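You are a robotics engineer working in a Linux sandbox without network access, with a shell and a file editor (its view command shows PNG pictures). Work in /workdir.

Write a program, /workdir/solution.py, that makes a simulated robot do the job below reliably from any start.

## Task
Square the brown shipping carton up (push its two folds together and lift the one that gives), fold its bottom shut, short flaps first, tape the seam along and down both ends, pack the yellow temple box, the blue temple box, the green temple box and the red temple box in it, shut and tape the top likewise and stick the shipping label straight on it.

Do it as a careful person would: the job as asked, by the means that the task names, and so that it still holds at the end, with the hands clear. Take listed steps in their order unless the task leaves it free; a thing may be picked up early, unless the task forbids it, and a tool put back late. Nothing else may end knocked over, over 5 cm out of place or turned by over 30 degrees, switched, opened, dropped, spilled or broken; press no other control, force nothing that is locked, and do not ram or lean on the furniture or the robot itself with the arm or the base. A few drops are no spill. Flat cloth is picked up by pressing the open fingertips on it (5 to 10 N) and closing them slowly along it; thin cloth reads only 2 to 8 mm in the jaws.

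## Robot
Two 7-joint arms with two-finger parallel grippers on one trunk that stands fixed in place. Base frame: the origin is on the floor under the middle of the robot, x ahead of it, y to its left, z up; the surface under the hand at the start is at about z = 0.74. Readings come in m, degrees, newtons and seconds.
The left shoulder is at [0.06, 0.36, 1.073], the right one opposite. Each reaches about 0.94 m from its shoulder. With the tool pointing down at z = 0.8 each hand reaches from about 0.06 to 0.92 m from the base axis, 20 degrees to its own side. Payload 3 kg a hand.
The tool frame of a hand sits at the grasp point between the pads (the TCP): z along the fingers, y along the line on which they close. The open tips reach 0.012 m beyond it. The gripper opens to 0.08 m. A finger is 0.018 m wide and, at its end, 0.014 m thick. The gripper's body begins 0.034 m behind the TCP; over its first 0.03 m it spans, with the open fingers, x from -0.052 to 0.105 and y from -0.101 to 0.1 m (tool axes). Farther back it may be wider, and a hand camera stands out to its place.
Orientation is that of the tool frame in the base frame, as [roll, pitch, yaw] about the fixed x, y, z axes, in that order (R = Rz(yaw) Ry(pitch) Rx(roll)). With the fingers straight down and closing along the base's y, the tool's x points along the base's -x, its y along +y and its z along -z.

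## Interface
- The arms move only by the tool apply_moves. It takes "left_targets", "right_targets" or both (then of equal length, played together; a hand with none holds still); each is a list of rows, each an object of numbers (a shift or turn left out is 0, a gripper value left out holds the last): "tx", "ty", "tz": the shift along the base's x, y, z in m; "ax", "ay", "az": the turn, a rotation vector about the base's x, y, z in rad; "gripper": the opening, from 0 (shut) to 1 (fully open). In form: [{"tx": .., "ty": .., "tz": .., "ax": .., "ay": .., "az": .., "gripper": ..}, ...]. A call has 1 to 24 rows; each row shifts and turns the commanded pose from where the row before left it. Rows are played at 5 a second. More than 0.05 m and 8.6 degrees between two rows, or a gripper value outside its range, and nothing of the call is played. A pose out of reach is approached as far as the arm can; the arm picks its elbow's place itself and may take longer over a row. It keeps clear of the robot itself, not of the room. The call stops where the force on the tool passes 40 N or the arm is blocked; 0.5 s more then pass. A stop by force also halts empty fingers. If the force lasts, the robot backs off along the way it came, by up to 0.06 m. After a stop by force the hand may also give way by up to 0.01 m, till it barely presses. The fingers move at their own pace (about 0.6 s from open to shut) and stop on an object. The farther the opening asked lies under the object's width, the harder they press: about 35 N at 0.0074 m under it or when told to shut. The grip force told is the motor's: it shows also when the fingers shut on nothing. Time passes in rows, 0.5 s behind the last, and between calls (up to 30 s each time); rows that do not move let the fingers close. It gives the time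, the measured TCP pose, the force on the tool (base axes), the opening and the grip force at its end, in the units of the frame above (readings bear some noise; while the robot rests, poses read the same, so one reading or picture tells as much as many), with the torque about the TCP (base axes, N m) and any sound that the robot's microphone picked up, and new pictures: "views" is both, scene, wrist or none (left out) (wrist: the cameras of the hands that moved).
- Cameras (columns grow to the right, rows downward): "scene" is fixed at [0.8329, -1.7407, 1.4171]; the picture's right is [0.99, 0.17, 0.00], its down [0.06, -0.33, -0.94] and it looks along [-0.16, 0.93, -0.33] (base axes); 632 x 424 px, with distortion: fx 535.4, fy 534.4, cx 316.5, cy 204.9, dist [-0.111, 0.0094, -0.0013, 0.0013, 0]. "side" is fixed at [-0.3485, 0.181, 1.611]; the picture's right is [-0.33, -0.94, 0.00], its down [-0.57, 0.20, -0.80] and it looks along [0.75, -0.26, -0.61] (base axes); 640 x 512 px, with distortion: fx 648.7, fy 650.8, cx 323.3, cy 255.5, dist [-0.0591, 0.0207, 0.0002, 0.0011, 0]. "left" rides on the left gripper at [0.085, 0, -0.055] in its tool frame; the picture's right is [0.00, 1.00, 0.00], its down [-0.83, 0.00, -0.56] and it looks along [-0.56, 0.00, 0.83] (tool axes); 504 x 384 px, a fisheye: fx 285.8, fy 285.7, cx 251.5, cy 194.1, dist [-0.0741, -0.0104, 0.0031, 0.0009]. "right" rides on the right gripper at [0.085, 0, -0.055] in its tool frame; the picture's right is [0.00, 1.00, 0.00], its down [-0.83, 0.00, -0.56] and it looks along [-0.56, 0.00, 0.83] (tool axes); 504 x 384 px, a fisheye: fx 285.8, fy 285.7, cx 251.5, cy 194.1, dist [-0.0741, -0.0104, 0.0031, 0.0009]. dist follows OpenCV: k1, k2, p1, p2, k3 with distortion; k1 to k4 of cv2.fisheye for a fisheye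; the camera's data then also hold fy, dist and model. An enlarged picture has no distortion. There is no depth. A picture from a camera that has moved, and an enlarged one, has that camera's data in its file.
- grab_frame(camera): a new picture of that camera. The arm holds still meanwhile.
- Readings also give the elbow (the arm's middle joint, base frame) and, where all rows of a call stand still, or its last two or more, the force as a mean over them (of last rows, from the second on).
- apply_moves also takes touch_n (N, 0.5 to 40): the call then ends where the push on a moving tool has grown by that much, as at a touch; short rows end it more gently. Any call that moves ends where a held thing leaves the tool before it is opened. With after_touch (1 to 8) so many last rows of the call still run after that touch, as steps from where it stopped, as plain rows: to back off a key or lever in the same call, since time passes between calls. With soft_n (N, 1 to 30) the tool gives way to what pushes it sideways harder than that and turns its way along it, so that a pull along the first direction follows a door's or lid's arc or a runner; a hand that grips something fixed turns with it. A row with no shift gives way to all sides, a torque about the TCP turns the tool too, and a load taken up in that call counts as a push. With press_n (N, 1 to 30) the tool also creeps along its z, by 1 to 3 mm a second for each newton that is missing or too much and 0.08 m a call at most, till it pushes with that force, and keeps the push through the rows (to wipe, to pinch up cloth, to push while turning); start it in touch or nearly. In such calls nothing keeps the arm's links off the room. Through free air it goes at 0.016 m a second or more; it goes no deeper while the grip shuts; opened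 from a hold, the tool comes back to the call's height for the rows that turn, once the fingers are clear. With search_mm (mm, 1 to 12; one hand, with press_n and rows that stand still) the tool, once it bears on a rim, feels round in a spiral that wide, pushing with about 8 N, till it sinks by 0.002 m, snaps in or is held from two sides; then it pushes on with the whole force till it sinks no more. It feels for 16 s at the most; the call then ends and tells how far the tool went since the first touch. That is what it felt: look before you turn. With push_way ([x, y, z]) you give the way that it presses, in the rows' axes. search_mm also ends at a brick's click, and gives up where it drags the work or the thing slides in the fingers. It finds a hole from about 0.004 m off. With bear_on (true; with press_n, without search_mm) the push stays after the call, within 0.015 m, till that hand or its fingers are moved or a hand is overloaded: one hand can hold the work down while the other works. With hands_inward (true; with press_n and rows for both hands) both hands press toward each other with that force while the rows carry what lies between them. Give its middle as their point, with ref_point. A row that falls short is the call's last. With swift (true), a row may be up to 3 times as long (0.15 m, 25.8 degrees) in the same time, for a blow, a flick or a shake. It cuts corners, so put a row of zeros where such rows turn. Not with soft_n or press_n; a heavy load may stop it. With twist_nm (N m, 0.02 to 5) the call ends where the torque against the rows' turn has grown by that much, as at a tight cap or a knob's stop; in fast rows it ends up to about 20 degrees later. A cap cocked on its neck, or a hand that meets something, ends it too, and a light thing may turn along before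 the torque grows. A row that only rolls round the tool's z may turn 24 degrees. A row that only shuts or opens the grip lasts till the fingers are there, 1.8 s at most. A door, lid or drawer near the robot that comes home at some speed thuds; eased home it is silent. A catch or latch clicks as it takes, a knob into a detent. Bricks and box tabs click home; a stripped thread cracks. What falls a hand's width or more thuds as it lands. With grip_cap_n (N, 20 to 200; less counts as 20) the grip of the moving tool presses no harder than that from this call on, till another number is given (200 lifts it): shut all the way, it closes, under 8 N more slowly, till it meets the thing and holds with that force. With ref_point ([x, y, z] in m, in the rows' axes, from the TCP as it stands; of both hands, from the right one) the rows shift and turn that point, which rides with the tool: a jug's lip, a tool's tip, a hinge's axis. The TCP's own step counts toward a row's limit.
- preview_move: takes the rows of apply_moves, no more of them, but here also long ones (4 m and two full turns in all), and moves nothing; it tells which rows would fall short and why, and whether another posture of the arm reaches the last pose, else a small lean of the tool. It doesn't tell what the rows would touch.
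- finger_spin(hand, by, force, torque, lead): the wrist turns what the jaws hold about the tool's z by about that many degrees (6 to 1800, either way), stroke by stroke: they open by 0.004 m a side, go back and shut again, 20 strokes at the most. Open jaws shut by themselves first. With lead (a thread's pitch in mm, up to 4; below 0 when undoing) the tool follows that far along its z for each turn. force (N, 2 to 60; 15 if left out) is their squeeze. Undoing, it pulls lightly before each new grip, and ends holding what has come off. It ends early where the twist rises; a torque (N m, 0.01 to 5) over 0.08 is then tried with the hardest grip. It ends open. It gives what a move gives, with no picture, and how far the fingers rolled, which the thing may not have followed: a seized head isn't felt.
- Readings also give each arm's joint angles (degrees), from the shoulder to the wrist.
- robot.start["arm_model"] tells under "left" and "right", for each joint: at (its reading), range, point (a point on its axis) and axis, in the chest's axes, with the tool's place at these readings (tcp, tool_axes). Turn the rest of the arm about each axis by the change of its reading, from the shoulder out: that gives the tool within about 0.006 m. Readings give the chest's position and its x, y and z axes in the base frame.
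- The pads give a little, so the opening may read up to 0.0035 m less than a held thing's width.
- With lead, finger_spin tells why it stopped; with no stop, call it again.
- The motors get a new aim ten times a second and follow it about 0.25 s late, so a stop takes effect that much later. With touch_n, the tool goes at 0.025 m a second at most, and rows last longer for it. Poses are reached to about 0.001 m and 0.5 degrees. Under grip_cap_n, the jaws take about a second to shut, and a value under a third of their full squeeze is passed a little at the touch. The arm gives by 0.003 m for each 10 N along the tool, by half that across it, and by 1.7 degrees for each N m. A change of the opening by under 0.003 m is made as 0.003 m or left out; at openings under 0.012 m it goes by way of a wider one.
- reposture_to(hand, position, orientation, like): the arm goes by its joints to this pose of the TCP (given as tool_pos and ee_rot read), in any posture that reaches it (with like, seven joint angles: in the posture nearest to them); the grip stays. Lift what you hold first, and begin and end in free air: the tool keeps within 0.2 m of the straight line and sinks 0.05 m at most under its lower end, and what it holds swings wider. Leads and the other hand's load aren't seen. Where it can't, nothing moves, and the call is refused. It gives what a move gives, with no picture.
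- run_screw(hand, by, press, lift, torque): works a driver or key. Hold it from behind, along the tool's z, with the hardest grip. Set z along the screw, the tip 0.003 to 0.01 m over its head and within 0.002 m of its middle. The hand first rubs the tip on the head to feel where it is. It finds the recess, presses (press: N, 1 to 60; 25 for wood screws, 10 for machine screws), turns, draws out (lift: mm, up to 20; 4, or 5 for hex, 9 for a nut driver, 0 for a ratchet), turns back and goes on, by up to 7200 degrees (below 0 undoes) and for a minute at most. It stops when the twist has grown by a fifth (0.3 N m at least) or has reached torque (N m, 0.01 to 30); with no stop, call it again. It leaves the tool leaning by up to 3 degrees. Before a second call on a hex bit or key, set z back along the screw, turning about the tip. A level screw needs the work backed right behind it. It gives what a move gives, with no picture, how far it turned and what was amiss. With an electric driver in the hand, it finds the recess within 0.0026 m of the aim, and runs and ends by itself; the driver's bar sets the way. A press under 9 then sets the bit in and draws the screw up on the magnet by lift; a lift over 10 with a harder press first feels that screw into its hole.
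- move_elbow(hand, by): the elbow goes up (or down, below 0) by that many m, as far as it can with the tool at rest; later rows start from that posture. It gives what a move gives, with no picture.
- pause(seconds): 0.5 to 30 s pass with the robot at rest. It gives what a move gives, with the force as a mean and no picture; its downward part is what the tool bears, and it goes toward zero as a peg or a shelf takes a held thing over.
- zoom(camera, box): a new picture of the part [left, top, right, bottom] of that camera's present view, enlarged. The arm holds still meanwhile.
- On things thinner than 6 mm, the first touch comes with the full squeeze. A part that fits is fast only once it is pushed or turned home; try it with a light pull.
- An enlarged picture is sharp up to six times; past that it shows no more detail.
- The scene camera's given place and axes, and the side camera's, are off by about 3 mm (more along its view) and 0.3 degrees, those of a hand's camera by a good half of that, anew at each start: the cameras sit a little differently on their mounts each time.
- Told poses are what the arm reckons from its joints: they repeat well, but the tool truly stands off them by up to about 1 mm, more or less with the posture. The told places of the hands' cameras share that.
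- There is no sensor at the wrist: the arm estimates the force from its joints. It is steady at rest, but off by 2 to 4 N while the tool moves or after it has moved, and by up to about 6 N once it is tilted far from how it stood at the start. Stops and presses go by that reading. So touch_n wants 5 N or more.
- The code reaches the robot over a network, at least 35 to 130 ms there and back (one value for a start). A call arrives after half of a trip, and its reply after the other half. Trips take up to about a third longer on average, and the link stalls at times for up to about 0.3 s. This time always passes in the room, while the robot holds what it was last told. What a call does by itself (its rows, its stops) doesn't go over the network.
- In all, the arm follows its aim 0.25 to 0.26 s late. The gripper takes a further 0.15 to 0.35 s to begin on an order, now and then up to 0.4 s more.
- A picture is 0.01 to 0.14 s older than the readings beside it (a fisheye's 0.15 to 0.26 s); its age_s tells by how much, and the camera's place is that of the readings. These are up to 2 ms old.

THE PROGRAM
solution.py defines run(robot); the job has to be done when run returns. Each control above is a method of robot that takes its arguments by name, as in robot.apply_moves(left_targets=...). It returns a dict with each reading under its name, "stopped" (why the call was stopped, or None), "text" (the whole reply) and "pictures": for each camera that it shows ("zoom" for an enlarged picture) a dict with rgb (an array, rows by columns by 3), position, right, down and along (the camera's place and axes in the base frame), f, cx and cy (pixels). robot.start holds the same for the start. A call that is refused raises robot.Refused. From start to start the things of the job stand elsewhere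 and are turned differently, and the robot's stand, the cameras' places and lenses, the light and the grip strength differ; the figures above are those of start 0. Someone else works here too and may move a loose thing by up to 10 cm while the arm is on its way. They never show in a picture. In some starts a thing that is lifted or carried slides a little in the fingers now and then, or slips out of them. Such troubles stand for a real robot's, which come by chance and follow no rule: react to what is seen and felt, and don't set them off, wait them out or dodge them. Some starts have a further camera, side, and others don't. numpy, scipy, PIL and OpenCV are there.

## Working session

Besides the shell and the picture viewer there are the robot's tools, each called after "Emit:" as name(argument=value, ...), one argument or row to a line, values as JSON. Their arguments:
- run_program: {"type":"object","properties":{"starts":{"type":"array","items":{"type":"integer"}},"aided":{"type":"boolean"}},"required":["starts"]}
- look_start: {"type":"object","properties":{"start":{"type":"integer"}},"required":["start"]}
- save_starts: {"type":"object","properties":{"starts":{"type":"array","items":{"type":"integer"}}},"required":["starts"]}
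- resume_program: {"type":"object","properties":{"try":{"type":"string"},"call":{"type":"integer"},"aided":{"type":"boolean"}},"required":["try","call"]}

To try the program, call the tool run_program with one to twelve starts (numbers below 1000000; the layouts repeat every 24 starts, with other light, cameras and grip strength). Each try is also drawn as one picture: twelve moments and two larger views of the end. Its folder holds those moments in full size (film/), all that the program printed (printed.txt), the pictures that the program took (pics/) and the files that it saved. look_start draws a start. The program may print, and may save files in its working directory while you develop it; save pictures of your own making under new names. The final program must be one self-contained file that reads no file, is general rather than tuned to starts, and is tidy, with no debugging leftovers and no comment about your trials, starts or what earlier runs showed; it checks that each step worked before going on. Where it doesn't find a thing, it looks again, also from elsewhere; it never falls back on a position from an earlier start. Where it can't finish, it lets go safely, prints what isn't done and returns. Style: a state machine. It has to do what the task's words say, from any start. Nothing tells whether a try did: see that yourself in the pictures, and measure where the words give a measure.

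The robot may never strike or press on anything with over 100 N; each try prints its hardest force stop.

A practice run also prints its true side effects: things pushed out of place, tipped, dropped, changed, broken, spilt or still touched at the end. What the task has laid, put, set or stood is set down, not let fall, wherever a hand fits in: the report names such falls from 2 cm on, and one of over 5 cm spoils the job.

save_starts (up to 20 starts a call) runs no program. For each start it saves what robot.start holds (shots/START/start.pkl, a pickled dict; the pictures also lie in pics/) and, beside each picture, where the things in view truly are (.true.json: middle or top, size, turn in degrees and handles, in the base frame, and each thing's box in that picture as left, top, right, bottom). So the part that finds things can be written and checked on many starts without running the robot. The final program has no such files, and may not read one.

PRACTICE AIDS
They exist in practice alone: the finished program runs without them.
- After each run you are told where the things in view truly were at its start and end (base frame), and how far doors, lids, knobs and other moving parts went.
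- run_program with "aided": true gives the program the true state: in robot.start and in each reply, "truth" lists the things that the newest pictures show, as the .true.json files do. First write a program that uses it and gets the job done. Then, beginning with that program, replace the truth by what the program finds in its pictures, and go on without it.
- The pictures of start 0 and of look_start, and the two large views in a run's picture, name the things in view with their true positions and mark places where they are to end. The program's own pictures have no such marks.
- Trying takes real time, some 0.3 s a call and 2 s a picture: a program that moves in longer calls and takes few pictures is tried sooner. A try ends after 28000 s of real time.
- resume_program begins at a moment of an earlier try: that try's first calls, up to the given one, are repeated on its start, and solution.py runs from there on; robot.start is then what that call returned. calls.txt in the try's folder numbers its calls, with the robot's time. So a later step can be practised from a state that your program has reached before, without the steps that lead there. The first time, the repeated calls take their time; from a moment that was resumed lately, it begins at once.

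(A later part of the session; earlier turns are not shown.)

```bash
cd /workdir; cat src/50_job.py
```

```text
# ---------------------------------------------------------------- the job

PARKED = {"left": Pose((0.30, 0.26, 1.14), aim(-45)), "right": Pose((0.50, -0.50, 1.12), aim(20))}
PARKED_POSTURE = {"left": (23, -57, 0, 155, 0, 82, -22), "right": (-17, -17, 0, 130, 0, 67, -38)}
NEAR, RIGHT, FAR, LEFT = range(4)
UNBENT = (0.3, 0.3, 0.3, 0.3)                   # how far flaps that were never folded may lean
TAKING_GUN = (10, 66, -35, 65, 75, 48, 95)      # a posture of the right arm


def ramp(x, start, end):
    return float(np.clip((x - start) / (end - start), 0, 1))


def require(condition, complaint):
    if not condition:
        raise Trouble(complaint)


class Job:
    """Each state is a method that does one step, checks it and names the next state."""

    def __init__(self, robot):
        self.arms = Arms(robot)
        self.table = self.flat = self.carton = self.label = self.gun = self.gun_home = None
        self.shear, self.boxes, self.packed, self.held, self.grip, self.depth = 2, {}, [], None, GUN_GRIP, 0.0

    def park(self, *hands):
        """Bring hands that are in free air to rest beside the work, with the elbows up."""
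        for hand in hands:
            self.arms.reposture(hand, PARKED[hand], PARKED_POSTURE[hand])

    # ---- looking

    def obstacles(self, but=None):
        """The loose things on the table, the feeder and the stand of the packing leaflet."""
        stand = self.table.at(self.table.local(SHOULDER["left"])[0] + 0.66, 0.338, 0, rot(X, -16))
        return ([block for colour, block in self.boxes.items() if colour != but]
                + feeder_blocks(self.label) + gun_blocks(self.gun) + [Block(stand, (0, 0, 0), (0.55, 0.1, 0.37))])

    def survey(self):
        """Find the flat carton, the table's edge, the tape gun, the label and the boxes."""
        arms, boxes = self.arms, {}
        flat = table = gun = label = None
        for dx, dy in ((0, 0), (0.06, -0.06), (-0.06, -0.04), (0.0, 0.08)):
            arms.fly(right=Pose((0.62 + dx, -0.36 + dy, TABLE_Z + 0.45), aim(45, -5)),
                     left=Pose((0.39 + dx, 0.03 + dy / 2, TABLE_Z + 0.36), aim(-45)), rest=1)
            right, left = arms.shot("right"), arms.shot("left")
            flat = flat or find_flat_carton(right, right.pose.p)
            if flat is None:
                continue
            table = table or find_table(right, flat)
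            gun = gun or find_gun(right, flat(0.42, 0, 0), 0.35)
            for shot in (left, right):
                label = label or find_label(shot, flat(-0.25, 0.2, 0), 0.3, FEEDER_TOP, flat.yaw + 90)
                for colour in PACKING_ORDER:
                    boxes[colour] = boxes.get(colour) or find_box(shot, colour, flat(-0.2, 0, 0), 0.38, postures=[BOX])
            if table and gun and label and all(boxes.values()):
                self.flat, self.table, self.label, self.boxes = flat, table, label, boxes
                self.gun = self.gun_home = gun
                return "open_tube"
        raise Trouble("not all the things of the job can be seen")

    def take_viewpoints(self, middle):
        """Both hands look at a point: the right one from the front, the left one from the left."""
        yaw = self.table.yaw
        self.arms.fly(right=looking_at(middle, 0.42, aim(yaw + 80, 5)),
                      left=looking_at(middle, 0.46, aim(yaw, 25)), rest=1)
        return [self.arms.shot(hand) for hand in SHOULDER]

    def see_lying(self, shots, spread=0.012):
        sights = carton_sights(shots, self.flat(0.08, 0, 0.03), 0.29)
        found, score = fit(sights, lambda q: corners_of(lying_carton(on_table(*q[:3]), abs(q[3]))),
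                           (*self.flat.p[:2], self.flat.yaw, self.shear), (spread, spread, 3, 2 + self.shear / 3))
        require(score > 0.5, "the lying carton is not where it was")
        self.flat, self.shear = on_table(*found[:3]), abs(found[3]) if abs(found[3]) > 4.5 else 2

    def see_carton(self, shots=None, spread=0.012, shear=1.0, flaps=(3, 3, 3, 3)):
        """Measure the standing carton, starting from what is expected of it."""
        old = self.carton
        shots = shots or self.take_viewpoints(old.pose(0, 0, old.crease - 0.02))

        def carton(q):
            return Carton(on_table(*q[:3]), old.upright, q[3], q[4:])

        sights = carton_sights(shots, old.pose(0, 0, old.waist + 0.02), 0.25 + spread)
        for widen in (1, 3):
            found, score = fit(sights, lambda q: corners_of(carton(q).boards()),
                               (*old.pose.p[:2], old.pose.yaw, old.shear, *old.flaps),
                               (spread * widen, spread * widen, 3 * widen, shear, *flaps),
                               pull=vec(0, 0, 0, 40, 40, 40, 40, 40))
            if score > 0.5:
                self.carton = carton(found)
                return self.carton
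        raise Trouble("the standing carton is not where it was")

    # ---- erecting the carton

    def squeeze_poses(self, y, shear, give=0.0):
        """Both hands at the folds of the lying carton while it is opened to a shear. Late in the
        stroke the left fold is lifted too, so that the rising wall clears the left hand."""
        late = ramp(shear, 35, 70)
        tilt = 9.5 * late
        left = self.flat.at(LONG * (0.5 - cos(tilt)) - 0.001, y, LONG * sin(tilt) + 0.005,
                            aim(0, 28 * late), TOE - Z * 0.004)
        right = self.flat.at(LONG / 2 + SHORT * cos(shear - tilt) + BOARD * sin(shear) + give, y,
                             BOARD + SHORT * sin(shear - tilt),
                             aim(0, 16 - 14 * late, 6 - 6 * late), HEEL - Z * 0.0055)
        return left, right

    def open_tube(self):
        """Push the two folds together and lift the one that gives."""
        arms, skin, others = self.arms, hand_skin(0), self.obstacles()

        def room(y):
            poses = [pose.moved(self.flat.R[:, 0] * shift) for shear in (2, 50, 84)
                     for pose, shift in zip(self.squeeze_poses(y, shear), (-0.005, 0.008))]
            return min(min(clearance(pose(skin), others) for pose in poses), 0.012) - 0.05 * abs(y + 0.01)

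        for _ in range(3):
            planned, y = self.flat, max(np.arange(-0.035, 0.036, 0.005), key=room)
            left, right = self.squeeze_poses(y, self.shear)
            along = self.flat.R[:, 0]
            arms.fly(left=left.moved(Z * 0.13), right=right.moved(Z * 0.13), jaws={"left": 0, "right": 0}, rest=1)
            self.see_lying([arms.shot(hand) for hand in SHOULDER])
            if np.linalg.norm(self.flat.p - planned.p) < 0.01:
                break
        left, right = self.squeeze_poses(y, self.shear)
        arms.move(left=[left.moved(Z * z - along * 0.005) for z in (0.05, 0.012)],
                  right=[right.moved(Z * z + along * 0.007) for z in (0.05, 0.012)], step=0.02)
        arms.move(left=[left.moved(-along * 0.005), left], right=right.moved(along * 0.007), step=0.002)
        free = arms.force("right") - arms.force("left")
        for give in np.arange(-0.003, -0.02, -0.002):
            arms.move(right=right.moved(along * give), step=0.002)
            if (arms.force("right") - arms.force("left") - free) @ along > 18:
                break
        stroke = [self.squeeze_poses(y, s, give + 0.005 * ramp(s, 20, 50))
                  for s in (5, 10, 20, 35, 45, 55, 65, 75, 84, 70, 55, 45)]
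        left, right = map(list, zip(*stroke))
        left.append(left[-1].moved(Z * 0.01 - along * 0.008))
        right += [self.squeeze_poses(y, s, give + more)[1] for s, more in ((35, 0.016), (28, 0.032))]
        arms.move(left=left[:9], right=right[:9], step=0.009, turn=3)
        arms.move(left=left[9:], right=right[9:], step=0.012, turn=4)
        arms.fly(left=left[-1].moved(Z * 0.16 - along * 0.01), right=right[-1].moved(Z * 0.14 + along * 0.02))
        self.shear = 32
        self.see_lying(self.take_viewpoints(self.flat(0.075, 0, 0.04)))
        require(self.shear > 17, "the carton did not stay open")
        return "stand_up"

    def stand_up(self):
        """Pinch the upper bottom flap and swing the carton onto its top flaps."""
        arms, flat = self.arms, self.flat
        x, height = SHORT / 2 * cos(self.shear) + 0.015, 1.5 * BOARD + SHORT * sin(self.shear)
        half = WALL / 2 + FLAP
        length = 2 * half - 0.011
        middle_y = np.clip(flat.local(self.table(self.table.local(flat(x, 0, 0))[0], 0.15, 0))[1], -0.09, 0.06)

        def holding(y, z, pitch):
            return flat.at(x, y, z, aim(0, 0, 90 - pitch))

        pitch = next(p for p in range(28, 50, 2) if height + 0.035 * sin(p) - 0.101 * cos(p) > 0.008 or p == 48)
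        pinch = holding(half - length, height, pitch)
        back = -flat.R[:, 1]
        arms.fly(right=flat.at(x, -0.2, 0.26, aim(0, 0, 20)), jaws={"right": 0.036})
        arms.reposture("right", pinch.moved(back * 0.06 + Z * 0.07), (-50, 25, 35, 134, 95, 36, -60))
        arms.move(right=[pinch.moved(back * 0.045 + Z * 0.012), pinch], step=0.015)
        arms.move(right=pinch.moved(Z * 0.01), jaws={"right": 0}, step=0.002, rest=3)
        foot = middle_y - SHORT / 2 * sin(self.shear)
        swing = [holding(half + (foot - half) * t / 90 - length * cos(t) + height * sin(t),
                         length * sin(t) + height * cos(t) + 0.012, max(pitch, t)) for t in range(15, 91, 15)]
        arms.move(right=swing[0], step=0.015, turn=5)
        require(arms.holds_board("right"), "the flap is not in the jaws")
        arms.move(right=swing[1:], step=0.025, turn=5)
        arms.move(right=swing[-1].moved(-Z * 0.010), step=0.004)
        arms.grip(right=0.036)
        arms.fly(right=swing[-1].moved(Z * 0.07))
        self.carton = Carton(flat.at(x - 0.015, middle_y, 0), False, self.shear + 7)
        self.see_carton(shear=6)
        return "square"

    def work_poses(self):
        """Places for folding and taping, the best for both hands' reach first."""
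        start = self.table.local(SHOULDER["left"])[0] + 0.81
        return [self.table.at(start + shift, 0.133, 0, rot(Z, -15)) for shift in np.arange(0, 0.12, 0.01)]

    def work_pose(self):
        outline = Block(Pose(), (-LONG / 2, -SHORT / 2, 0), (LONG / 2, SHORT / 2, 0.03)).skin()
        poses = self.work_poses()
        return next((pose for pose in poses if clearance(pose(outline), self.obstacles()) > 0.018), poses[-1])

    def square(self):
        """Take both short flaps and bend the carton past square, so that it springs back to it."""
        arms, carton, goal = self.arms, self.carton, self.work_pose()
        rim = carton.crease - INSET + FLAP

        def holding(pose, shear, z, offset):
            across = vec(cos(shear), sin(shear), 0)
            half = vec(LONG / 2 + BOARD / 2 * sin(shear), -BOARD / 2 * cos(shear), 0) - 0.01 * across
            middle = Z * (rim - 0.005 + z) - offset * across
            return pose.at(*(middle - half), aim(shear - 180, -19)), pose.at(*(middle + half), aim(shear, 10))

        offset = next(e for e in np.arange(0, 0.06, 0.01)
                      if slack("left", holding(carton.pose, carton.shear, 0.045, e)[0]) > 0.012 or e > 0.045)
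        aloft = self.work_poses()[0].at(-offset, 0.01, 0)

        def holding_between(a, b, share, shear, z=0.045):
            pose = on_table(*(a.p + share * (b.p - a.p))[:2], a.yaw + share * wrap(b.yaw - a.yaw))
            return holding(pose, shear, z, offset)

        left, right = holding(carton.pose, carton.shear, 0, offset)
        over = left.moved(Z * 0.05 - left.R[:, 2] * 0.03)
        arms.fly(left=[Pose(over.p + Z * 0.05 - self.table.R[:, 0] * 0.15, aim(self.table.yaw - 80)), over],
                 right=[right.moved(Z * 0.12 + self.table.R[:, 0] * 0.03), right.moved(Z * 0.06)],
                 jaws={"left": 0.034, "right": 0.034})
        arms.move(left=[left.moved(Z * 0.03), left], right=[right.moved(Z * 0.03), right], step=0.015)
        arms.grip(left=0, right=0)
        require(all(map(arms.holds_board, SHOULDER)), "a short flap is not in the jaws")
        path = [holding_between(carton.pose, aloft, ramp(s, carton.shear, 90), s)
                for s in np.linspace(carton.shear, 137, 12)]
        path += [holding_between(aloft, goal, ramp(s, 115, 88), s) for s in (125, 110, 98, 88)]
        path += [holding(goal, 88, z, offset) for z in (0.008, 0)]
        left, right = map(list, zip(*path))
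        arms.move(left=left, right=right, step=0.015, turn=5)
        arms.grip(left=0.034, right=0.034)
        arms.fly(left=left[-1].moved(Z * 0.06), right=right[-1].moved(Z * 0.06))
        arms.fly(left=Pose(left[-1].p + Z * 0.12 - self.table.R[:, 0] * 0.12, aim(self.table.yaw - 60)),
                 right=right[-1].moved(Z * 0.18))
        self.carton = Carton(goal, False, 88)
        require(self.see_carton(shear=4).shear > 80, "the carton is not square")
        return "fold_short_flaps"

    # ---- folding

    def fold_short_flaps(self):
        """Lead each short flap in by its rim, so far that it stays nearly shut."""
        arms = self.arms
        for side, flap in ((1, RIGHT), (-1, LEFT)):
            carton = self.carton
            if carton.flaps[flap] > 62:
                continue

            def pressing(angle):
                reach, out = (FLAP - 0.002, 0.008) if angle <= 90 else (0.059, -FINGER)
                return carton.pose.at(side * (LONG / 2 + 0.0015 - reach * sin(angle) + out), 0.029,
                                      carton.crease - INSET + reach * cos(angle) + 0.002 * sin(angle), aim(90), TIP)

            first = carton.flaps[flap]
            arms.fly(left=PARKED["left"], right=pressing(first).moved(Z * (0.12 - FLAP * cos(first))),
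                     jaws={"right": 0}, rest=1)
            arms.move(right=[pressing(first).moved(Z * 0.008), pressing(first)], step=0.006)
            arms.move(right=[pressing(a) for a in (8, 16, 24, 35, 45, 55, 65, 78, 90, 100, 110, 120, 130, 138)
                             if a > first], step=0.009)
            arms.move(right=[pressing(a) for a in (120, 100, 90)], step=0.02)
            arms.fly(right=[pressing(90).moved(Z * 0.05), pressing(90).moved(Z * 0.14)])
            carton.flaps[flap] = 72
            self.see_carton(flaps=[10 if i == flap else 3 for i in range(4)])
            require(self.carton.flaps[flap] > 62, "a short flap did not stay down")
        return "fold_long_flaps"

    def fold_long_flaps(self):
        """Hold the short flaps down, fold the long ones over them and keep the seam shut."""
        arms, carton = self.arms, self.carton
        at, crease, hinge = carton.pose.at, carton.crease, SHORT / 2 + BOARD / 2

        def pushing_far(angle):
            return at(-0.102, hinge - 0.058 * sin(angle) + 0.002 * cos(angle) + FINGER,
                      crease + 0.058 * cos(angle) + 0.002 * sin(angle), aim(0, 55), HEEL)

        def pressing_near(angle):
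            return at(0.01, (FLAP - 0.002) * sin(angle) - hinge - 0.004,
                      crease + (FLAP - 0.002) * cos(angle) + 0.002 * sin(angle), aim(90), TIP)

        hold = at(0, -0.04, crease - 0.006, aim(90), TIP)
        arms.fly(right=hold.moved(Z * 0.125), left=at(-0.26, 0.06, crease + 0.15, aim(0, 45)),
                 jaws={"right": STROKE, "left": 0}, rest=1)
        arms.move(right=hold.moved(Z * 0.04), step=0.02)
        arms.move(right=hold, step=0.008)
        arms.move(left=[at(-0.17, 0.108, crease + 0.08, aim(0, 55), HEEL), pushing_far(-6)], step=0.025)
        arms.move(left=[pushing_far(a) for a in (0, 10, 20, 30, 45, 60, 75, 90)]
                  + [at(-0.102, 0.0425, crease - 0.0025, aim(0, 55), HEEL)], step=0.008)
        require(arms.force("left")[2] < 20, "the far flap does not go down")
        arms.fly(right=hold.moved(Z * 0.125), step=0.03)
        arms.move(right=[pressing_near(0).moved(Z * 0.035), pressing_near(0).moved(Z * 0.008)],
                  jaws={"right": 0}, step=0.015, rest=2)
        arms.move(right=[pressing_near(a) for a in (0, 8, 16, 24, 35, 45, 55, 65, 78, 90)]
                  + [at(0.01, 0, crease - 0.001, aim(90), TIP)], step=0.007)
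        arms.move(left=[at(-0.102, 0.04, crease + 0.028, aim(0, 55), HEEL), self.holding_seam(0.03)],
                  jaws={"left": 0.048}, step=0.015, rest=2)
        arms.move(left=self.holding_seam(-0.008), step=0.007)
        arms.fly(right=[at(0.02, 0, crease + 0.06, aim(90)), looking_at(carton.pose(0.04, 0, crease), 0.3, aim(carton.pose.yaw + 90, 20))], rest=1)
        carton.flaps[:] = 90
        self.see_carton([arms.shot("right")], spread=0.006, flaps=(1, 0, 1, 0))
        return "take_gun"

    def holding_seam(self, height):
        """The left hand's open fingers on both long flaps, at their left end."""
        return self.carton.pose.at(-0.1, 0, self.carton.crease + height, aim(0, 50), HEEL)
```

```bash
cd /workdir; cat src/60_tape.py
```

```text
    # ---- taping

    def see_gun(self):
        """Find the lying tape gun, from further places if need be."""
        for yaw, pitch, distance in ((-5, 20, 0.36), (20, 15, 0.42), (-25, 25, 0.46)):
            view = looking_at(self.gun(GUN_MIDDLE), distance, aim(yaw, pitch))
            self.arms.fly(right=within_reach("right", view), jaws={"right": STROKE}, rest=1)
            found = find_gun(self.arms.shot("right"), self.gun(GUN_MIDDLE), 0.35)
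            if found:
                self.gun = found
                return found
        raise Trouble("the tape gun can't be seen")

    def swing_gun(self, angle):
        """Turn the lying gun about its roll, with one finger at the end of its handle: the far
        finger of the open hand pulls (angle below 0), the shut fingers push."""
        arms, gun, pull = self.arms, self.gun, angle < 0
        farthest = gun if pull else gun.at(*GUN_PIVOT, rot(Z, angle), GUN_PIVOT)

        def touching(turn, yaw, gap=0.0):
            place = gun.at(*GUN_PIVOT, rot(Z, turn), GUN_PIVOT)(-0.046, (0.013 + gap) * np.sign(angle), 0.004)
            return Pose(place + rot(Z, yaw) @ Y * (STROKE / 2 if pull else FINGER), aim(yaw, 40))

        yaws = farthest.yaw - np.arange(20, 41, 4)
        yaw = next((y for y in yaws if slack("right", touching(max(angle, 0), y, 0.007)) > 0.006), yaws[-1])
        start = touching(0, yaw, 0.007 if pull else 0.012)
        arms.fly(right=within_reach("right", start.moved(Z * 0.07)), jaws={"right": STROKE * pull}, rest=2)
        arms.move(right=start, step=0.015)
        arms.move(right=[touching(turn, yaw) for turn in np.linspace(0, angle, 6)], step=0.012)
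        end = touching(angle, yaw, 0.008)
        arms.fly(right=[end, end.moved(Z * 0.07 - rot(Z, yaw) @ X * 0.02)], step=0.02)

    def take_gun(self):
        """Swing the gun's handle into reach, grip it behind the roll and lift it."""
        arms = self.arms

        def can_take(gun, margin):
            return (slack("right", gun @ GUN_GRIP) > margin
                    and wrap(gun.yaw - bearing(gun.p - SHOULDER["right"])) < 48 - 400 * margin)

        for _ in range(3):
            gun = self.see_gun()
            if can_take(gun, 0.003):
                break
            self.swing_gun(next((a for a in range(-6, -46, -2)
                                 if can_take(gun.at(*GUN_PIVOT, rot(Z, a), GUN_PIVOT), 0.012)), -45))
        else:
            raise Trouble("the tape gun is out of reach")
        grip = gun @ GUN_GRIP
        arms.reposture("right", grip.moved(Z * 0.09), TAKING_GUN)
        found = find_gun(arms.shot("right", BODY_ROW), gun(GUN_MIDDLE), 0.25)
        require(found and np.linalg.norm(found.p - gun.p) < 0.015, "the tape gun is not where it was")
        self.gun = gun = found
        grip = gun @ GUN_GRIP
        arms.move(right=[grip.moved(Z * 0.03), grip], jaws={"right": 0.05}, step=0.015)
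        arms.grip(right=0)
        arms.move(right=[grip.moved(Z * 0.02), grip.moved(Z * 0.1 - gun.R[:, 0] * 0.02)], step=0.015, rest=1)
        self.see_gun_in_hand()
        return "bring_gun"

    def see_gun_in_hand(self):
        """Measure how the gun sits in the jaws: it may slide and tilt between the pads."""
        require(0.018 < self.arms.opening("right") < 0.03, "the tape gun is not in the jaws")
        shot = self.arms.shot("right", BODY_ROW)
        ideal, pads = self.arms.pose("right") @ GUN_GRIP.inverse(), GUN_GRIP.p

        def seat(q):
            return ideal.at(*(pads + q[:3]), rot(Y, q[3]) @ rot(Z, q[4]), pads)

        view = View(shot, ideal(0.095, 0.015, 0.02), 0.07)
        found, score = fit([(view, view.evidence("red"))], lambda q: gun_red_shapes(seat(q)), np.zeros(5),
                           (0.007, 0.001, 0.003, 3, 1), pull=vec(0, 30, 30, 0, 30), rounds=30)
        require(score > 0.35, "the tape gun sits badly in the jaws")
        self.grip = seat(found * (1, 0, 1, 1, 0)).inverse() @ self.arms.pose("right")

    def rolling(self, x, z, swing):
        """The right hand's pose for the gun's roller at x, z in the plane of the seam, with the
        gun's head swung to the right from straight down."""
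        R = np.column_stack([vec(sin(swing), 0, -cos(swing)), vec(cos(swing), 0, sin(swing)), -Y])
        return self.carton.pose.at(x, 0, z, R, ROLLER) @ self.grip

    def carrying_gun(self):
        """Poses and postures from the gun's place to the carton's right end; the elbow swings over."""
        at = self.carton.pose.at
        return [(at(0.27, -0.04, 0.28, rot(Z, 100) @ GUN_GRIP.R), (30, 35, -55, 95, 70, 55, 95)),
                (at(0.24, -0.08, 0.33, rot(Z, 125) @ GUN_GRIP.R), (-15, 10, 0, 105, 35, 55, 85)),
                (at(0.24, -0.08, 0.33, rot(Z, 160) @ GUN_GRIP.R), (-65, 30, 60, 100, 0, 80, 70)),
                (self.rolling(0.16, 0.25, -60), (-80, 55, 80, 100, 25, 42, -30))]

    def bring_gun(self):
        for pose, like in self.carrying_gun():
            self.arms.reposture("right", pose, like)
        return "tape_right_end"

    def on_seam(self, station, lift=0.0):
        """The hand's pose at a station of the tape's way: its length from the middle of the seam
        (to the right), how far the board there faces right from up, and the gun's swing."""
        length, facing, swing = station
        out = ROLLER_RADIUS + lift
        return self.rolling(np.clip(length, -END, END) + out * sin(facing),
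                            self.carton.top - max(abs(length) - END, 0) + out * cos(facing), swing)

    def bear_on(self, station):
        """Set the roller's aim so deep that the board holds the roller back by ROLLER_BITE."""
        arms, roller = self.arms, self.grip.local(ROLLER)
        outward = self.carton.pose.R @ vec(sin(station[1]), 0, cos(station[1]))
        for _ in range(8):
            missing = ROLLER_BITE - (arms.pose("right")(roller) - arms.target["right"](roller)) @ outward
            if abs(missing) < 0.0009:
                return
            self.depth += np.clip(missing, -0.004, 0.0028)
            arms.move(right=self.on_seam(station, -self.depth), step=0.002)
        raise Trouble("the roller finds no firm board")

    def lay_tape(self, *stations, rips):
        """Roll from the first station through the others. The roll rips for each 2 cm that it
        pays out; a stretch that stays silent is rolled again."""
        arms, heard = self.arms, ""
        for _ in range(3):
            arms.listen()
            self.bear_on(stations[0])
            arms.move(right=[self.on_seam(station, -self.depth) for station in stations[1:]], step=0.004, turn=4)
            heard += arms.listen()
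            if heard.count("rip") >= rips:
                return
            arms.move(right=[self.on_seam(station, 0.006) for station in stations[::-1]], step=0.01, rest=1)
            self.see_gun_in_hand()
            self.depth = 0.0
            arms.move(right=self.on_seam(stations[0]), step=0.003)
        raise Trouble("the tape does not stick")

    def tape_right_end(self):
        """Start the strip low on the right wall and roll it up over the edge."""
        arms, first = self.arms, (END + TAIL, 90, -58)
        arms.move(right=[self.on_seam((END, 90, -60), 0.025), self.on_seam(first, 0.02)], step=0.02, rest=1)
        self.see_gun_in_hand()
        self.depth = 0.0
        arms.move(right=[self.on_seam(first, 0.007), self.on_seam(first)], step=0.004)
        self.lay_tape(first, (END + 0.03, 90, -64), (END + 0.002, 90, -64), rips=2)
        arms.move(right=self.on_seam((END, 65, -62), -0.6 * self.depth - 0.001), step=0.003)
        self.depth = 0.0025
        arms.move(right=[self.on_seam(station, -self.depth) for station in ((END, 35, -58), (END - 0.004, 0, -52))], step=0.003)
        self.lay_tape((END - 0.004, 0, -52), (0.1, 0, -38), (0.075, 0, -25), rips=1)
        return "tape_seam"

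    def tape_seam(self):
        """Roll on to the left edge; the left hand lets go of the seam on the way."""
        arms = self.arms
        self.see_gun_in_hand()
        arms.move(right=self.on_seam((0.075, 0, -25), -self.depth), step=0.002)
        self.lay_tape((0.075, 0, -25), (0.05, 0, -12), rips=0)
        for _ in range(6):      # with the elbow low, the wrist turns over instead of bending back
            if arms.joints("right")[4] < -65:
                break
            arms.call("move_elbow", hand="right", by=-0.035)
        self.lay_tape((0.05, 0, -12), (0.03, 0, -5), rips=0)
        self.lay_tape((0.03, 0, -5), (-0.01, 0, 0), rips=1)
        waiting = self.steadying(0.28, -0.12)
        arms.move(left=arms.target["left"].moved(Z * 0.04 - self.carton.pose.R[:, 0] * 0.02), step=0.015)
        arms.fly(left=waiting, jaws={"left": 0})
        arms.reposture("left", waiting, (35, 15, -5, 85, 35, 75, -155))
        self.lay_tape((-0.01, 0, 0), (-0.06, 0, 5), rips=2)
        self.lay_tape((-0.06, 0, 5), (0.01 - END, 0, 12), rips=2)
        return "tape_left_end"

    def steadying(self, height, shift=0.0):
        """The left hand's shut fingers on the far flap, with the arm over the tape gun."""
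        return self.carton.pose.at(shift - 0.053, 0.074, self.carton.top + height, aim(-50, 30) @ rot(Z, 70), TIP)

    def tape_left_end(self):
        """Steady the carton, roll the strip down the left wall and tear it off."""
        arms, edge, last = self.arms, 0.01 - END, (-END - TAIL - 0.004, -90, 82)
        arms.move(right=[self.on_seam((edge, 0, swing), 0.006) for swing in (12, 30, 47, 65, 82)], step=0.02, rest=1)
        self.see_gun_in_hand()
        arms.move(left=[self.steadying(0.07), self.steadying(0.012)], step=0.025)
        arms.move(left=self.steadying(-0.004), step=0.004)
        self.depth = 0.002
        arms.move(right=[self.on_seam(station, -self.depth) for station in
                         ((edge, 0, 82), (-END, 0, 82), (-END, -30, 82), (-END, -60, 82), (-END - 0.004, -90, 82))], step=0.003)
        self.lay_tape((-END - 0.004, -90, 82), last, rips=2)
        arms.move(right=self.on_seam(last, 0.02), step=0.01)
        arms.move(left=self.steadying(0.04), step=0.015)
        arms.fly(left=self.steadying(0.28, -0.12))
        arms.move(right=[self.rolling(-0.17, self.carton.top + 0.01, 65), self.rolling(-0.16, self.carton.top + 0.09, 35)], step=0.02)
        require("snap" in arms.listen(), "the tape did not tear off")
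        return "return_gun"

    def return_gun(self):
        """Lay the gun down where it was taken."""
        arms, top = self.arms, self.carton.top
        arms.move(right=[self.rolling(0, top + 0.08, 10), self.rolling(0.15, 0.25, 2)], step=0.03)
        for pose, like in [(self.rolling(0.16, 0.25, -25), (-82, 62, 88, 110, -15, 22, -30))] + self.carrying_gun()[::-1]:
            arms.reposture("right", pose, like)
        arms.fly(left=PARKED["left"])
        self.see_gun_in_hand()
        down = self.gun @ self.grip
        arms.reposture("right", down.moved(Z * 0.09), TAKING_GUN)
        arms.move(right=[down.moved(Z * 0.02), down], step=0.01)
        arms.grip(right=0.05)
        arms.fly(right=down.moved(Z * 0.1))
        return "label_carton" if self.carton.upright else "turn_over"
```

```bash
cd /workdir; cat src/70_pack.py
```

```text
    # ---- turning over

    def clamping(self, axis, turn, tilt, gap):
        """Both hands at the carton's end walls, on an axis through them. The left one's open
        fingers turn the carton, which spins on a corner of the right one's fingertips."""
        edge = HEEL if tilt > 0 else TOE
        return (axis.at(0, 0, 0, rot(X, turn)).at(-END - gap, 0, edge[0], aim(180, tilt - 90), edge),
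                axis.at(END + gap, 0, 0, rot(X, 35) @ aim(180, 48) @ rot(X, 6), TOE + Y * FINGER))

    def approach_ends(self, left, right, posture):
        """Bring both hands into their postures for clamping, high over the carton's ends."""
        arms, along = self.arms, self.carton.pose.R[:, 0]
        arms.fly(left=arms.target["left"], jaws={"left": STROKE, "right": 0},
                 right=Pose(right.p + Z * 0.08 + along * 0.05, aim(bearing(along) + 150, 10)))
        arms.reposture("right", right, (-45, 40, 35, 98, 35, 72, -162))
        arms.reposture("left", left, posture)

    def clamp(self, axis, turn, tilt):
        """Close in on the end walls from above. It gives the gap at which the hands hold firmly."""
        arms = self.arms
        left, right = self.clamping(axis, turn, tilt, 0.012)
        arms.move(left=left, right=right, step=0.025, rest=1)
        free = arms.force("right") - arms.force("left")
        for gap in np.arange(-0.001, -0.008, -0.001):
            left, right = self.clamping(axis, turn, tilt, gap)
            arms.move(left=left, right=right, step=0.004)
            if (arms.force("right") - arms.force("left") - free) @ axis.R[:, 0] > 17:
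                return gap
        raise Trouble("the carton is not between the hands")

    def carry(self, gap, *stations):
        """Lead the clamped carton through stations: its axis, its turn and the left hand's tilt."""
        path = []
        for (a, *before), (b, *after) in zip(stations, stations[1:]):
            angles = np.subtract(after, before)
            count = int(max(np.linalg.norm(b.p - a.p) / 0.014, (np.degrees(np.linalg.norm(turn_between(a, b))) + np.hypot(*angles)) / 5)) + 1
            path += [self.clamping(between(a, b, i / count), *(before + angles * i / count), gap) for i in range(1, count + 1)]
        left, right = map(list, zip(*path))
        self.arms.move(left=left, right=right)

    def unclamp(self, axis, gap):
        """Set the upright carton down and draw the hands back."""
        path = [self.clamping(axis.moved(Z * z), 180, -44, g) for z, g in ((-0.001, gap), (-0.001, 0.004), (0.01, 0.02))]
        left, right = map(list, zip(*path))
        self.arms.move(left=left, right=right, step=0.004)
        left, right = self.clamping(axis.moved(Z * 0.17), 180, -44, 0.045)
        self.arms.fly(left=left, right=right)

    def packing_pose(self):
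        """A place for the carton with room for both hands beside it, and for one at each box."""
        start, others = self.table.local(self.work_poses()[0].p)[0], self.obstacles()
        middles, skins = [block.pose.p for block in self.boxes.values()], (hand_skin(STROKE), hand_skin(0))

        def room(pose):
            hands = self.clamping(pose.at(0, 0, AXIS), 180, -44, 0.015)
            return min(0.01, clearance(middles, Carton(pose, True).boards()) - 0.112, slack("left", hands[0]) - 0.015,
                       *[clearance(hand(skin), others) for hand, skin in zip(hands, skins)])

        return max((self.table.at(start + shift, 0.13, 0, rot(Z, yaw))
                    for shift in np.arange(0.06, 0.17, 0.015) for yaw in (-40, -45, -34, -50)), key=room)

    def turn_over(self):
        """Lift the carton between both hands, roll it over and set it on its taped bottom."""
        self.park("right")
        arms, carton, goal = self.arms, self.see_carton(flaps=(1, 0, 1, 0)), self.packing_pose()
        first, last = carton.pose.at(0, 0, carton.top - AXIS), goal.at(0, 0, AXIS)
        aloft = self.work_poses()[0].at(0.02, -0.005, 0.22, rot(Z, -25) @ rot(Y, 10))
        left, right = self.clamping(first.moved(Z * 0.12), 0, 45, 0.03)
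        arms.fly(left=Pose(left.p + Z * 0.08 - first.R[:, 0] * 0.05, aim(first.yaw + 60, 10)))
        self.approach_ends(left, right, (45, 18, 0, 118, 88, 8, 85))
        gap = self.clamp(first, 0, 45)
        rolling = [(aloft, turn, np.interp(turn, (0, 60, 120, 180), (45, 14, 6, -22))) for turn in range(0, 181, 20)]
        self.carry(gap, (first, 0, 45), (first.moved(Z * 0.05), 0, 45), *rolling,
                   (last.moved(Z * 0.06), 180, -44), (last.moved(Z * 0.01), 180, -44))
        self.unclamp(last, gap)
        self.carton = Carton(goal, True, 180 - carton.shear, (1.3,) * 4)
        self.see_carton(flaps=UNBENT)
        self.park("left", "right")
        return "pick_box"

    # ---- packing

    def swing_to(self, goal, **options):
        """Lead the right hand, fingers down, to a goal; it turns the way that its wrist allows."""
        start = self.arms.target["right"]
        middle = (start.p + goal.p) / 2
        yaw = bearing(middle - SHOULDER["right"]) + 45 + (wrist_spin(start) + wrist_spin(goal)) / 2
        detour = np.degrees(np.linalg.norm(turn_between(start, goal))) > 90
        self.arms.fly(right=[Pose(middle, aim(yaw))] * int(detour) + [goal], turn=8, rest=1, **options)

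    def next_colour(self):
        return next(colour for colour in PACKING_ORDER if colour in self.boxes)

    def see_boxes(self, shot, reach):
        """Measure the boxes on the table that a shot shows. It gives their colours."""
        found = {colour: find_box(shot, colour, block.pose.p, reach) for colour, block in self.boxes.items()}
        found = {colour: block for colour, block in found.items()
                 if block and np.linalg.norm(block.pose.p - self.boxes[colour].pose.p) < (reach * 1.5 if colour == self.next_colour() else 0.13)}
        self.boxes.update(found)
        return list(found)

    def look_for_box(self, colour):
        """Look where the box was, and then over the table. False if it lies in the carton."""
        middle = self.carton.pose.p
        places = [(self.boxes[colour].pose.p, 0.33)] + [(middle + self.table.R @ vec(x, y, 0), 0.42) for x, y in
                                                        ((-0.25, 0.05), (-0.1, 0.17), (0.15, 0), (-0.1, -0.05))]
        for place, distance in places:
            view = looking_at(place, distance, aim(bearing(place - SHOULDER["right"]), -5))
            self.swing_to(within_reach("right", view), jaws={"right": STROKE})
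            self.boxes[colour] = box_block(on_table(*place[:2], 0))
            if colour in self.see_boxes(self.arms.shot("right"), 0.26):
                return True
            if place is places[0][0] and colour in self.look_inside():
                return False
        raise Trouble(f"the {colour} box can't be seen")

    def room_for(self, colour, grip):
        """How freely the hand stands at a grip on a box."""
        others = self.obstacles(but=colour) + self.carton.boards()
        skin = hand_skin(2 * self.boxes[colour].high[1] + 0.012)
        if slack("right", grip.moved(Z * 0.1)) < 0.01 or abs(wrist_spin(grip)) > 150:
            return -1.0
        return min(clearance(grip.moved(Z * z)(skin), others) for z in (0, 0.04))

    def best_grip(self, colour):
        """The grip for packing a box; failing that, the freest one. Also whether it is the former."""
        block = self.boxes[colour]

        def worth(grip):
            return min(self.room_for(colour, grip), 0.012) - 1e-5 * abs(wrist_spin(grip))

        grip = max((box_grip(block, end) for end in (0, 180)), key=worth)
        if worth(grip) > 0.002:
            return grip, True
        return max((box_grip(block, end, offset, pitch) for offset in (0, -0.015, 0.015, -0.03, 0.03, -0.04, 0.04)
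                    for pitch in (0, -20, 20) for end in (0, 180)), key=worth), False

    def pick_box(self):
        """Find the next box, look again from right above it, grip it and lift it."""
        arms, colour = self.arms, self.next_colour()
        if not self.look_for_box(colour):
            return self.note_packed(colour)
        for _ in range(3):
            planned = self.boxes[colour].pose
            self.swing_to(self.best_grip(colour)[0].moved(Z * 0.1))
            require(colour in self.see_boxes(arms.shot("right"), 0.18), f"the {colour} box has gone")
            grip, final = self.best_grip(colour)
            if np.linalg.norm(self.boxes[colour].pose.p - planned.p) < 0.012 and (grip.R * arms.target["right"].R).sum() > 2.7:
                break
        else:
            raise Trouble(f"the {colour} box keeps moving")
        block = self.boxes[colour]
        arms.move(right=grip.moved(Z * 0.03), jaws={"right": 2 * block.high[1] + 0.012}, step=0.025, rest=1)
        require(not arms.move(right=grip, step=0.005, touch_n=9), f"a finger meets something at the {colour} box")
        arms.grip(right=0)
        arms.move(right=grip.moved(Z * 0.05), step=0.015)
        require(abs(arms.opening("right") - 2 * block.high[1]) < 0.006, f"the {colour} box is not in the jaws")
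        self.held = Block(grip.inverse() @ block.pose, block.low, block.high)
        return "place_box" if final else "shift_box"

    def shift_box(self):
        """Set the held box down at a free place nearby, to grip it anew."""
        arms, colour = self.arms, self.next_colour()
        old, others = self.boxes[colour].pose, self.obstacles(but=colour) + self.carton.boards()
        places = [self.table.at(x, y, 0, rot(Z, 90 + wrap(old.yaw - self.table.yaw - 90 + 90, 360) // 180 * 180))
                  for x in self.table.local(self.carton.pose.p)[0] - np.arange(0.24, 0.4, 0.03) for y in np.arange(0.09, 0.25, 0.03)]

        def worth(place):
            block = Block(place, self.held.low, self.held.high)
            room = min(0.015, clearance(block.skin(), others), self.room_for(colour, place @ self.held.pose.inverse()),
                       max(self.room_for(colour, box_grip(block, end)) for end in (0, 180)))
            return room - 0.02 * np.linalg.norm(place.p - old.p)

        place = max(places, key=worth)
        down = place @ self.held.pose.inverse()
        self.swing_to(down.moved(Z * 0.06))
        arms.move(right=down.moved(Z * 0.015), step=0.02)
        arms.move(right=down, step=0.005, touch_n=7)
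        arms.grip(right=2 * self.held.high[1] + 0.012)
        arms.fly(right=down.moved(Z * 0.12))
        self.boxes[colour] = Block(place, self.held.low, self.held.high)
        return "pick_box"

    def over_carton(self):
        """The right hand's pose for looking straight down into the open carton."""
        return looking_at(self.carton.pose(0, 0, self.carton.crease + FLAP), 0.24, aim(self.carton.pose.yaw + 90, -20))

    def look_inside(self):
        """For each box in the carton, from where to where it lies along the seam."""
        self.swing_to(self.over_carton())
        shot = self.arms.shot("right")
        plan = Plan(shot, self.see_carton([shot], flaps=UNBENT).pose(0, 0, 0.041), 0.16)
        place, spans = self.carton.pose.local(plan.points), {}
        inside = (np.abs(place[..., 0]) < LONG / 2 + 0.01) & (np.abs(place[..., 1]) < SHORT / 2 + 0.01)
        for colour in PACKING_ORDER:
            parts = [blob for blob in plan.blobs((plan.evidence(colour) > 0.3) & inside) if blob.sum() > 25]
            if parts and hull_of(parts).sum() * plan.CELL ** 2 > 0.002:
                spans[colour] = np.percentile(place[np.any(parts, axis=0)][:, 0], (1, 99))
        return spans

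    def see_held_box(self, shot, colour):
        """Measure how the box sits in the jaws: it may slide and tilt between the pads."""
        hand, held = self.arms.pose("right"), self.held

        def seat(q):
            return Block(hand.at(q[0], 0, q[1], rot(Y, q[2])) @ held.pose, held.low, held.high)

        view = View(shot, hand(0.03, 0, 0), 0.065)
        evidence = view.filled(view.evidence(colour), [Block(seat((0, 0, 0)).pose, held.low - 0.012, held.high + 0.012).corners()])
        found, score = fit([(view, evidence)], lambda q: [seat(q).corners()], np.zeros(3), (0.006, 0.003, 4), rounds=16)
        require(score > 0.4, f"the {colour} box sits badly in the jaws")
        self.held = Block(hand.inverse() @ seat(found).pose, held.low, held.high)
        return seat(found)

    def inside(self, x, z, lean=0, y=0.021):
        """The right hand's fingertips in the carton, leaning to the right."""
        return self.carton.pose.at(x, y, z, rot(Y, -lean) @ aim(90, PACKING_PITCH), TIP)

    def entering(self):
        """The way in between the flaps: the hand's back goes first and makes room for its camera."""
        return [self.inside(0, self.carton.crease + FLAP + z, 0, y) for y, z in
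                ((0.016, 0.04), (0.016, -0.055), (0.026, -0.062), (0.026, -0.078), (0.021, -0.09))]

    def place_box(self):
        """Lower the box into the carton and lean it on the rim of a short bottom flap."""
        arms, colour = self.arms, self.next_colour()
        side, view = (-1, 1)[len(self.packed) % 2], self.over_carton()
        arms.move(right=between(arms.target["right"], Pose(view.p, arms.target["right"].R), 0.15).moved(Z * 0.17), step=0.03)
        self.swing_to(view, step=0.03)
        shot = arms.shot("right", BODY_ROW)
        block = self.see_held_box(shot, colour)
        if not -0.063 < (self.held.corners() @ rot(Y, -PACKING_PITCH).T)[:, 0].min() < -0.046:
            return "shift_box"
        shot.hiding.append(Block(block.pose, block.low - 0.002, block.high + 0.002).corners())
        shot.last_row = FINGER_ROW
        self.see_carton([shot], flaps=UNBENT)
        floor = 2 * BOARD + TABLE_Z - self.inside(0, 0)(self.held.corners())[:, 2].min()
        entering = self.entering()
        arms.move(right=entering[0], step=0.03)
        require(not arms.move(right=entering[1:] + [self.inside(side * 0.025, 0.07, side * 10)], step=0.005, touch_n=9),
                "the hand does not pass between the flaps")
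        arms.move(right=self.inside(side * 0.025, floor, side * 10), step=0.005, touch_n=8)
        arms.grip(right=2 * self.held.high[1] + 0.008)
        arms.move(right=self.inside(side * 0.023, 0.058, side * 8), step=0.015)
        if len(self.packed) < 3:
            self.push_aside(side, len(self.packed) < 2)
        arms.move(right=[self.inside(0, 0.075), self.inside(0, 0.225)], step=0.025)
        require(colour in self.look_inside(), f"the {colour} box is not in the carton")
        return self.note_packed(colour)

    def push_aside(self, side, to_the_wall):
        """Come down beside the box and push it on with the shut fingers, or farther by opening them."""
        arms = self.arms
        arms.move(right=self.inside(-side * 0.02, 0.058, -side * 6), jaws={"right": 0}, step=0.015, rest=1)
        if not arms.move(right=self.inside(-side * 0.02, 0.021, -side * 6), step=0.005, touch_n=8):
            arms.move(right=self.inside(side * 0.02, 0.021, side * 6), step=0.008)
            if to_the_wall:
                arms.grip(right=STROKE)
            arms.move(right=self.inside(side * 0.014, 0.03, side * 3), step=0.008)

    def note_packed(self, colour):
        self.packed.append(colour)
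        del self.boxes[colour]
        return "pick_box" if self.boxes else "bring_back"

    def bring_back(self):
        """Slide the packed carton between both hands to where they can fold and tape it."""
        arms, carton = self.arms, self.see_carton(flaps=UNBENT)
        first, last = carton.pose.at(0, 0, AXIS), self.work_pose().at(0, 0, AXIS)
        left, right = self.clamping(first.moved(Z * 0.17), 180, -44, 0.045)
        self.approach_ends(left, right, (45, 35, -10, 100, 70, 35, -100))
        gap = self.clamp(first, 180, -44)
        self.carry(gap, (first, 180, -44), (last, 180, -44))
        self.unclamp(last, gap)
        self.carton = Carton(last.moved(-Z * AXIS), True, carton.shear, carton.flaps)
        self.see_carton(flaps=UNBENT)
        return "fold_short_flaps"
```

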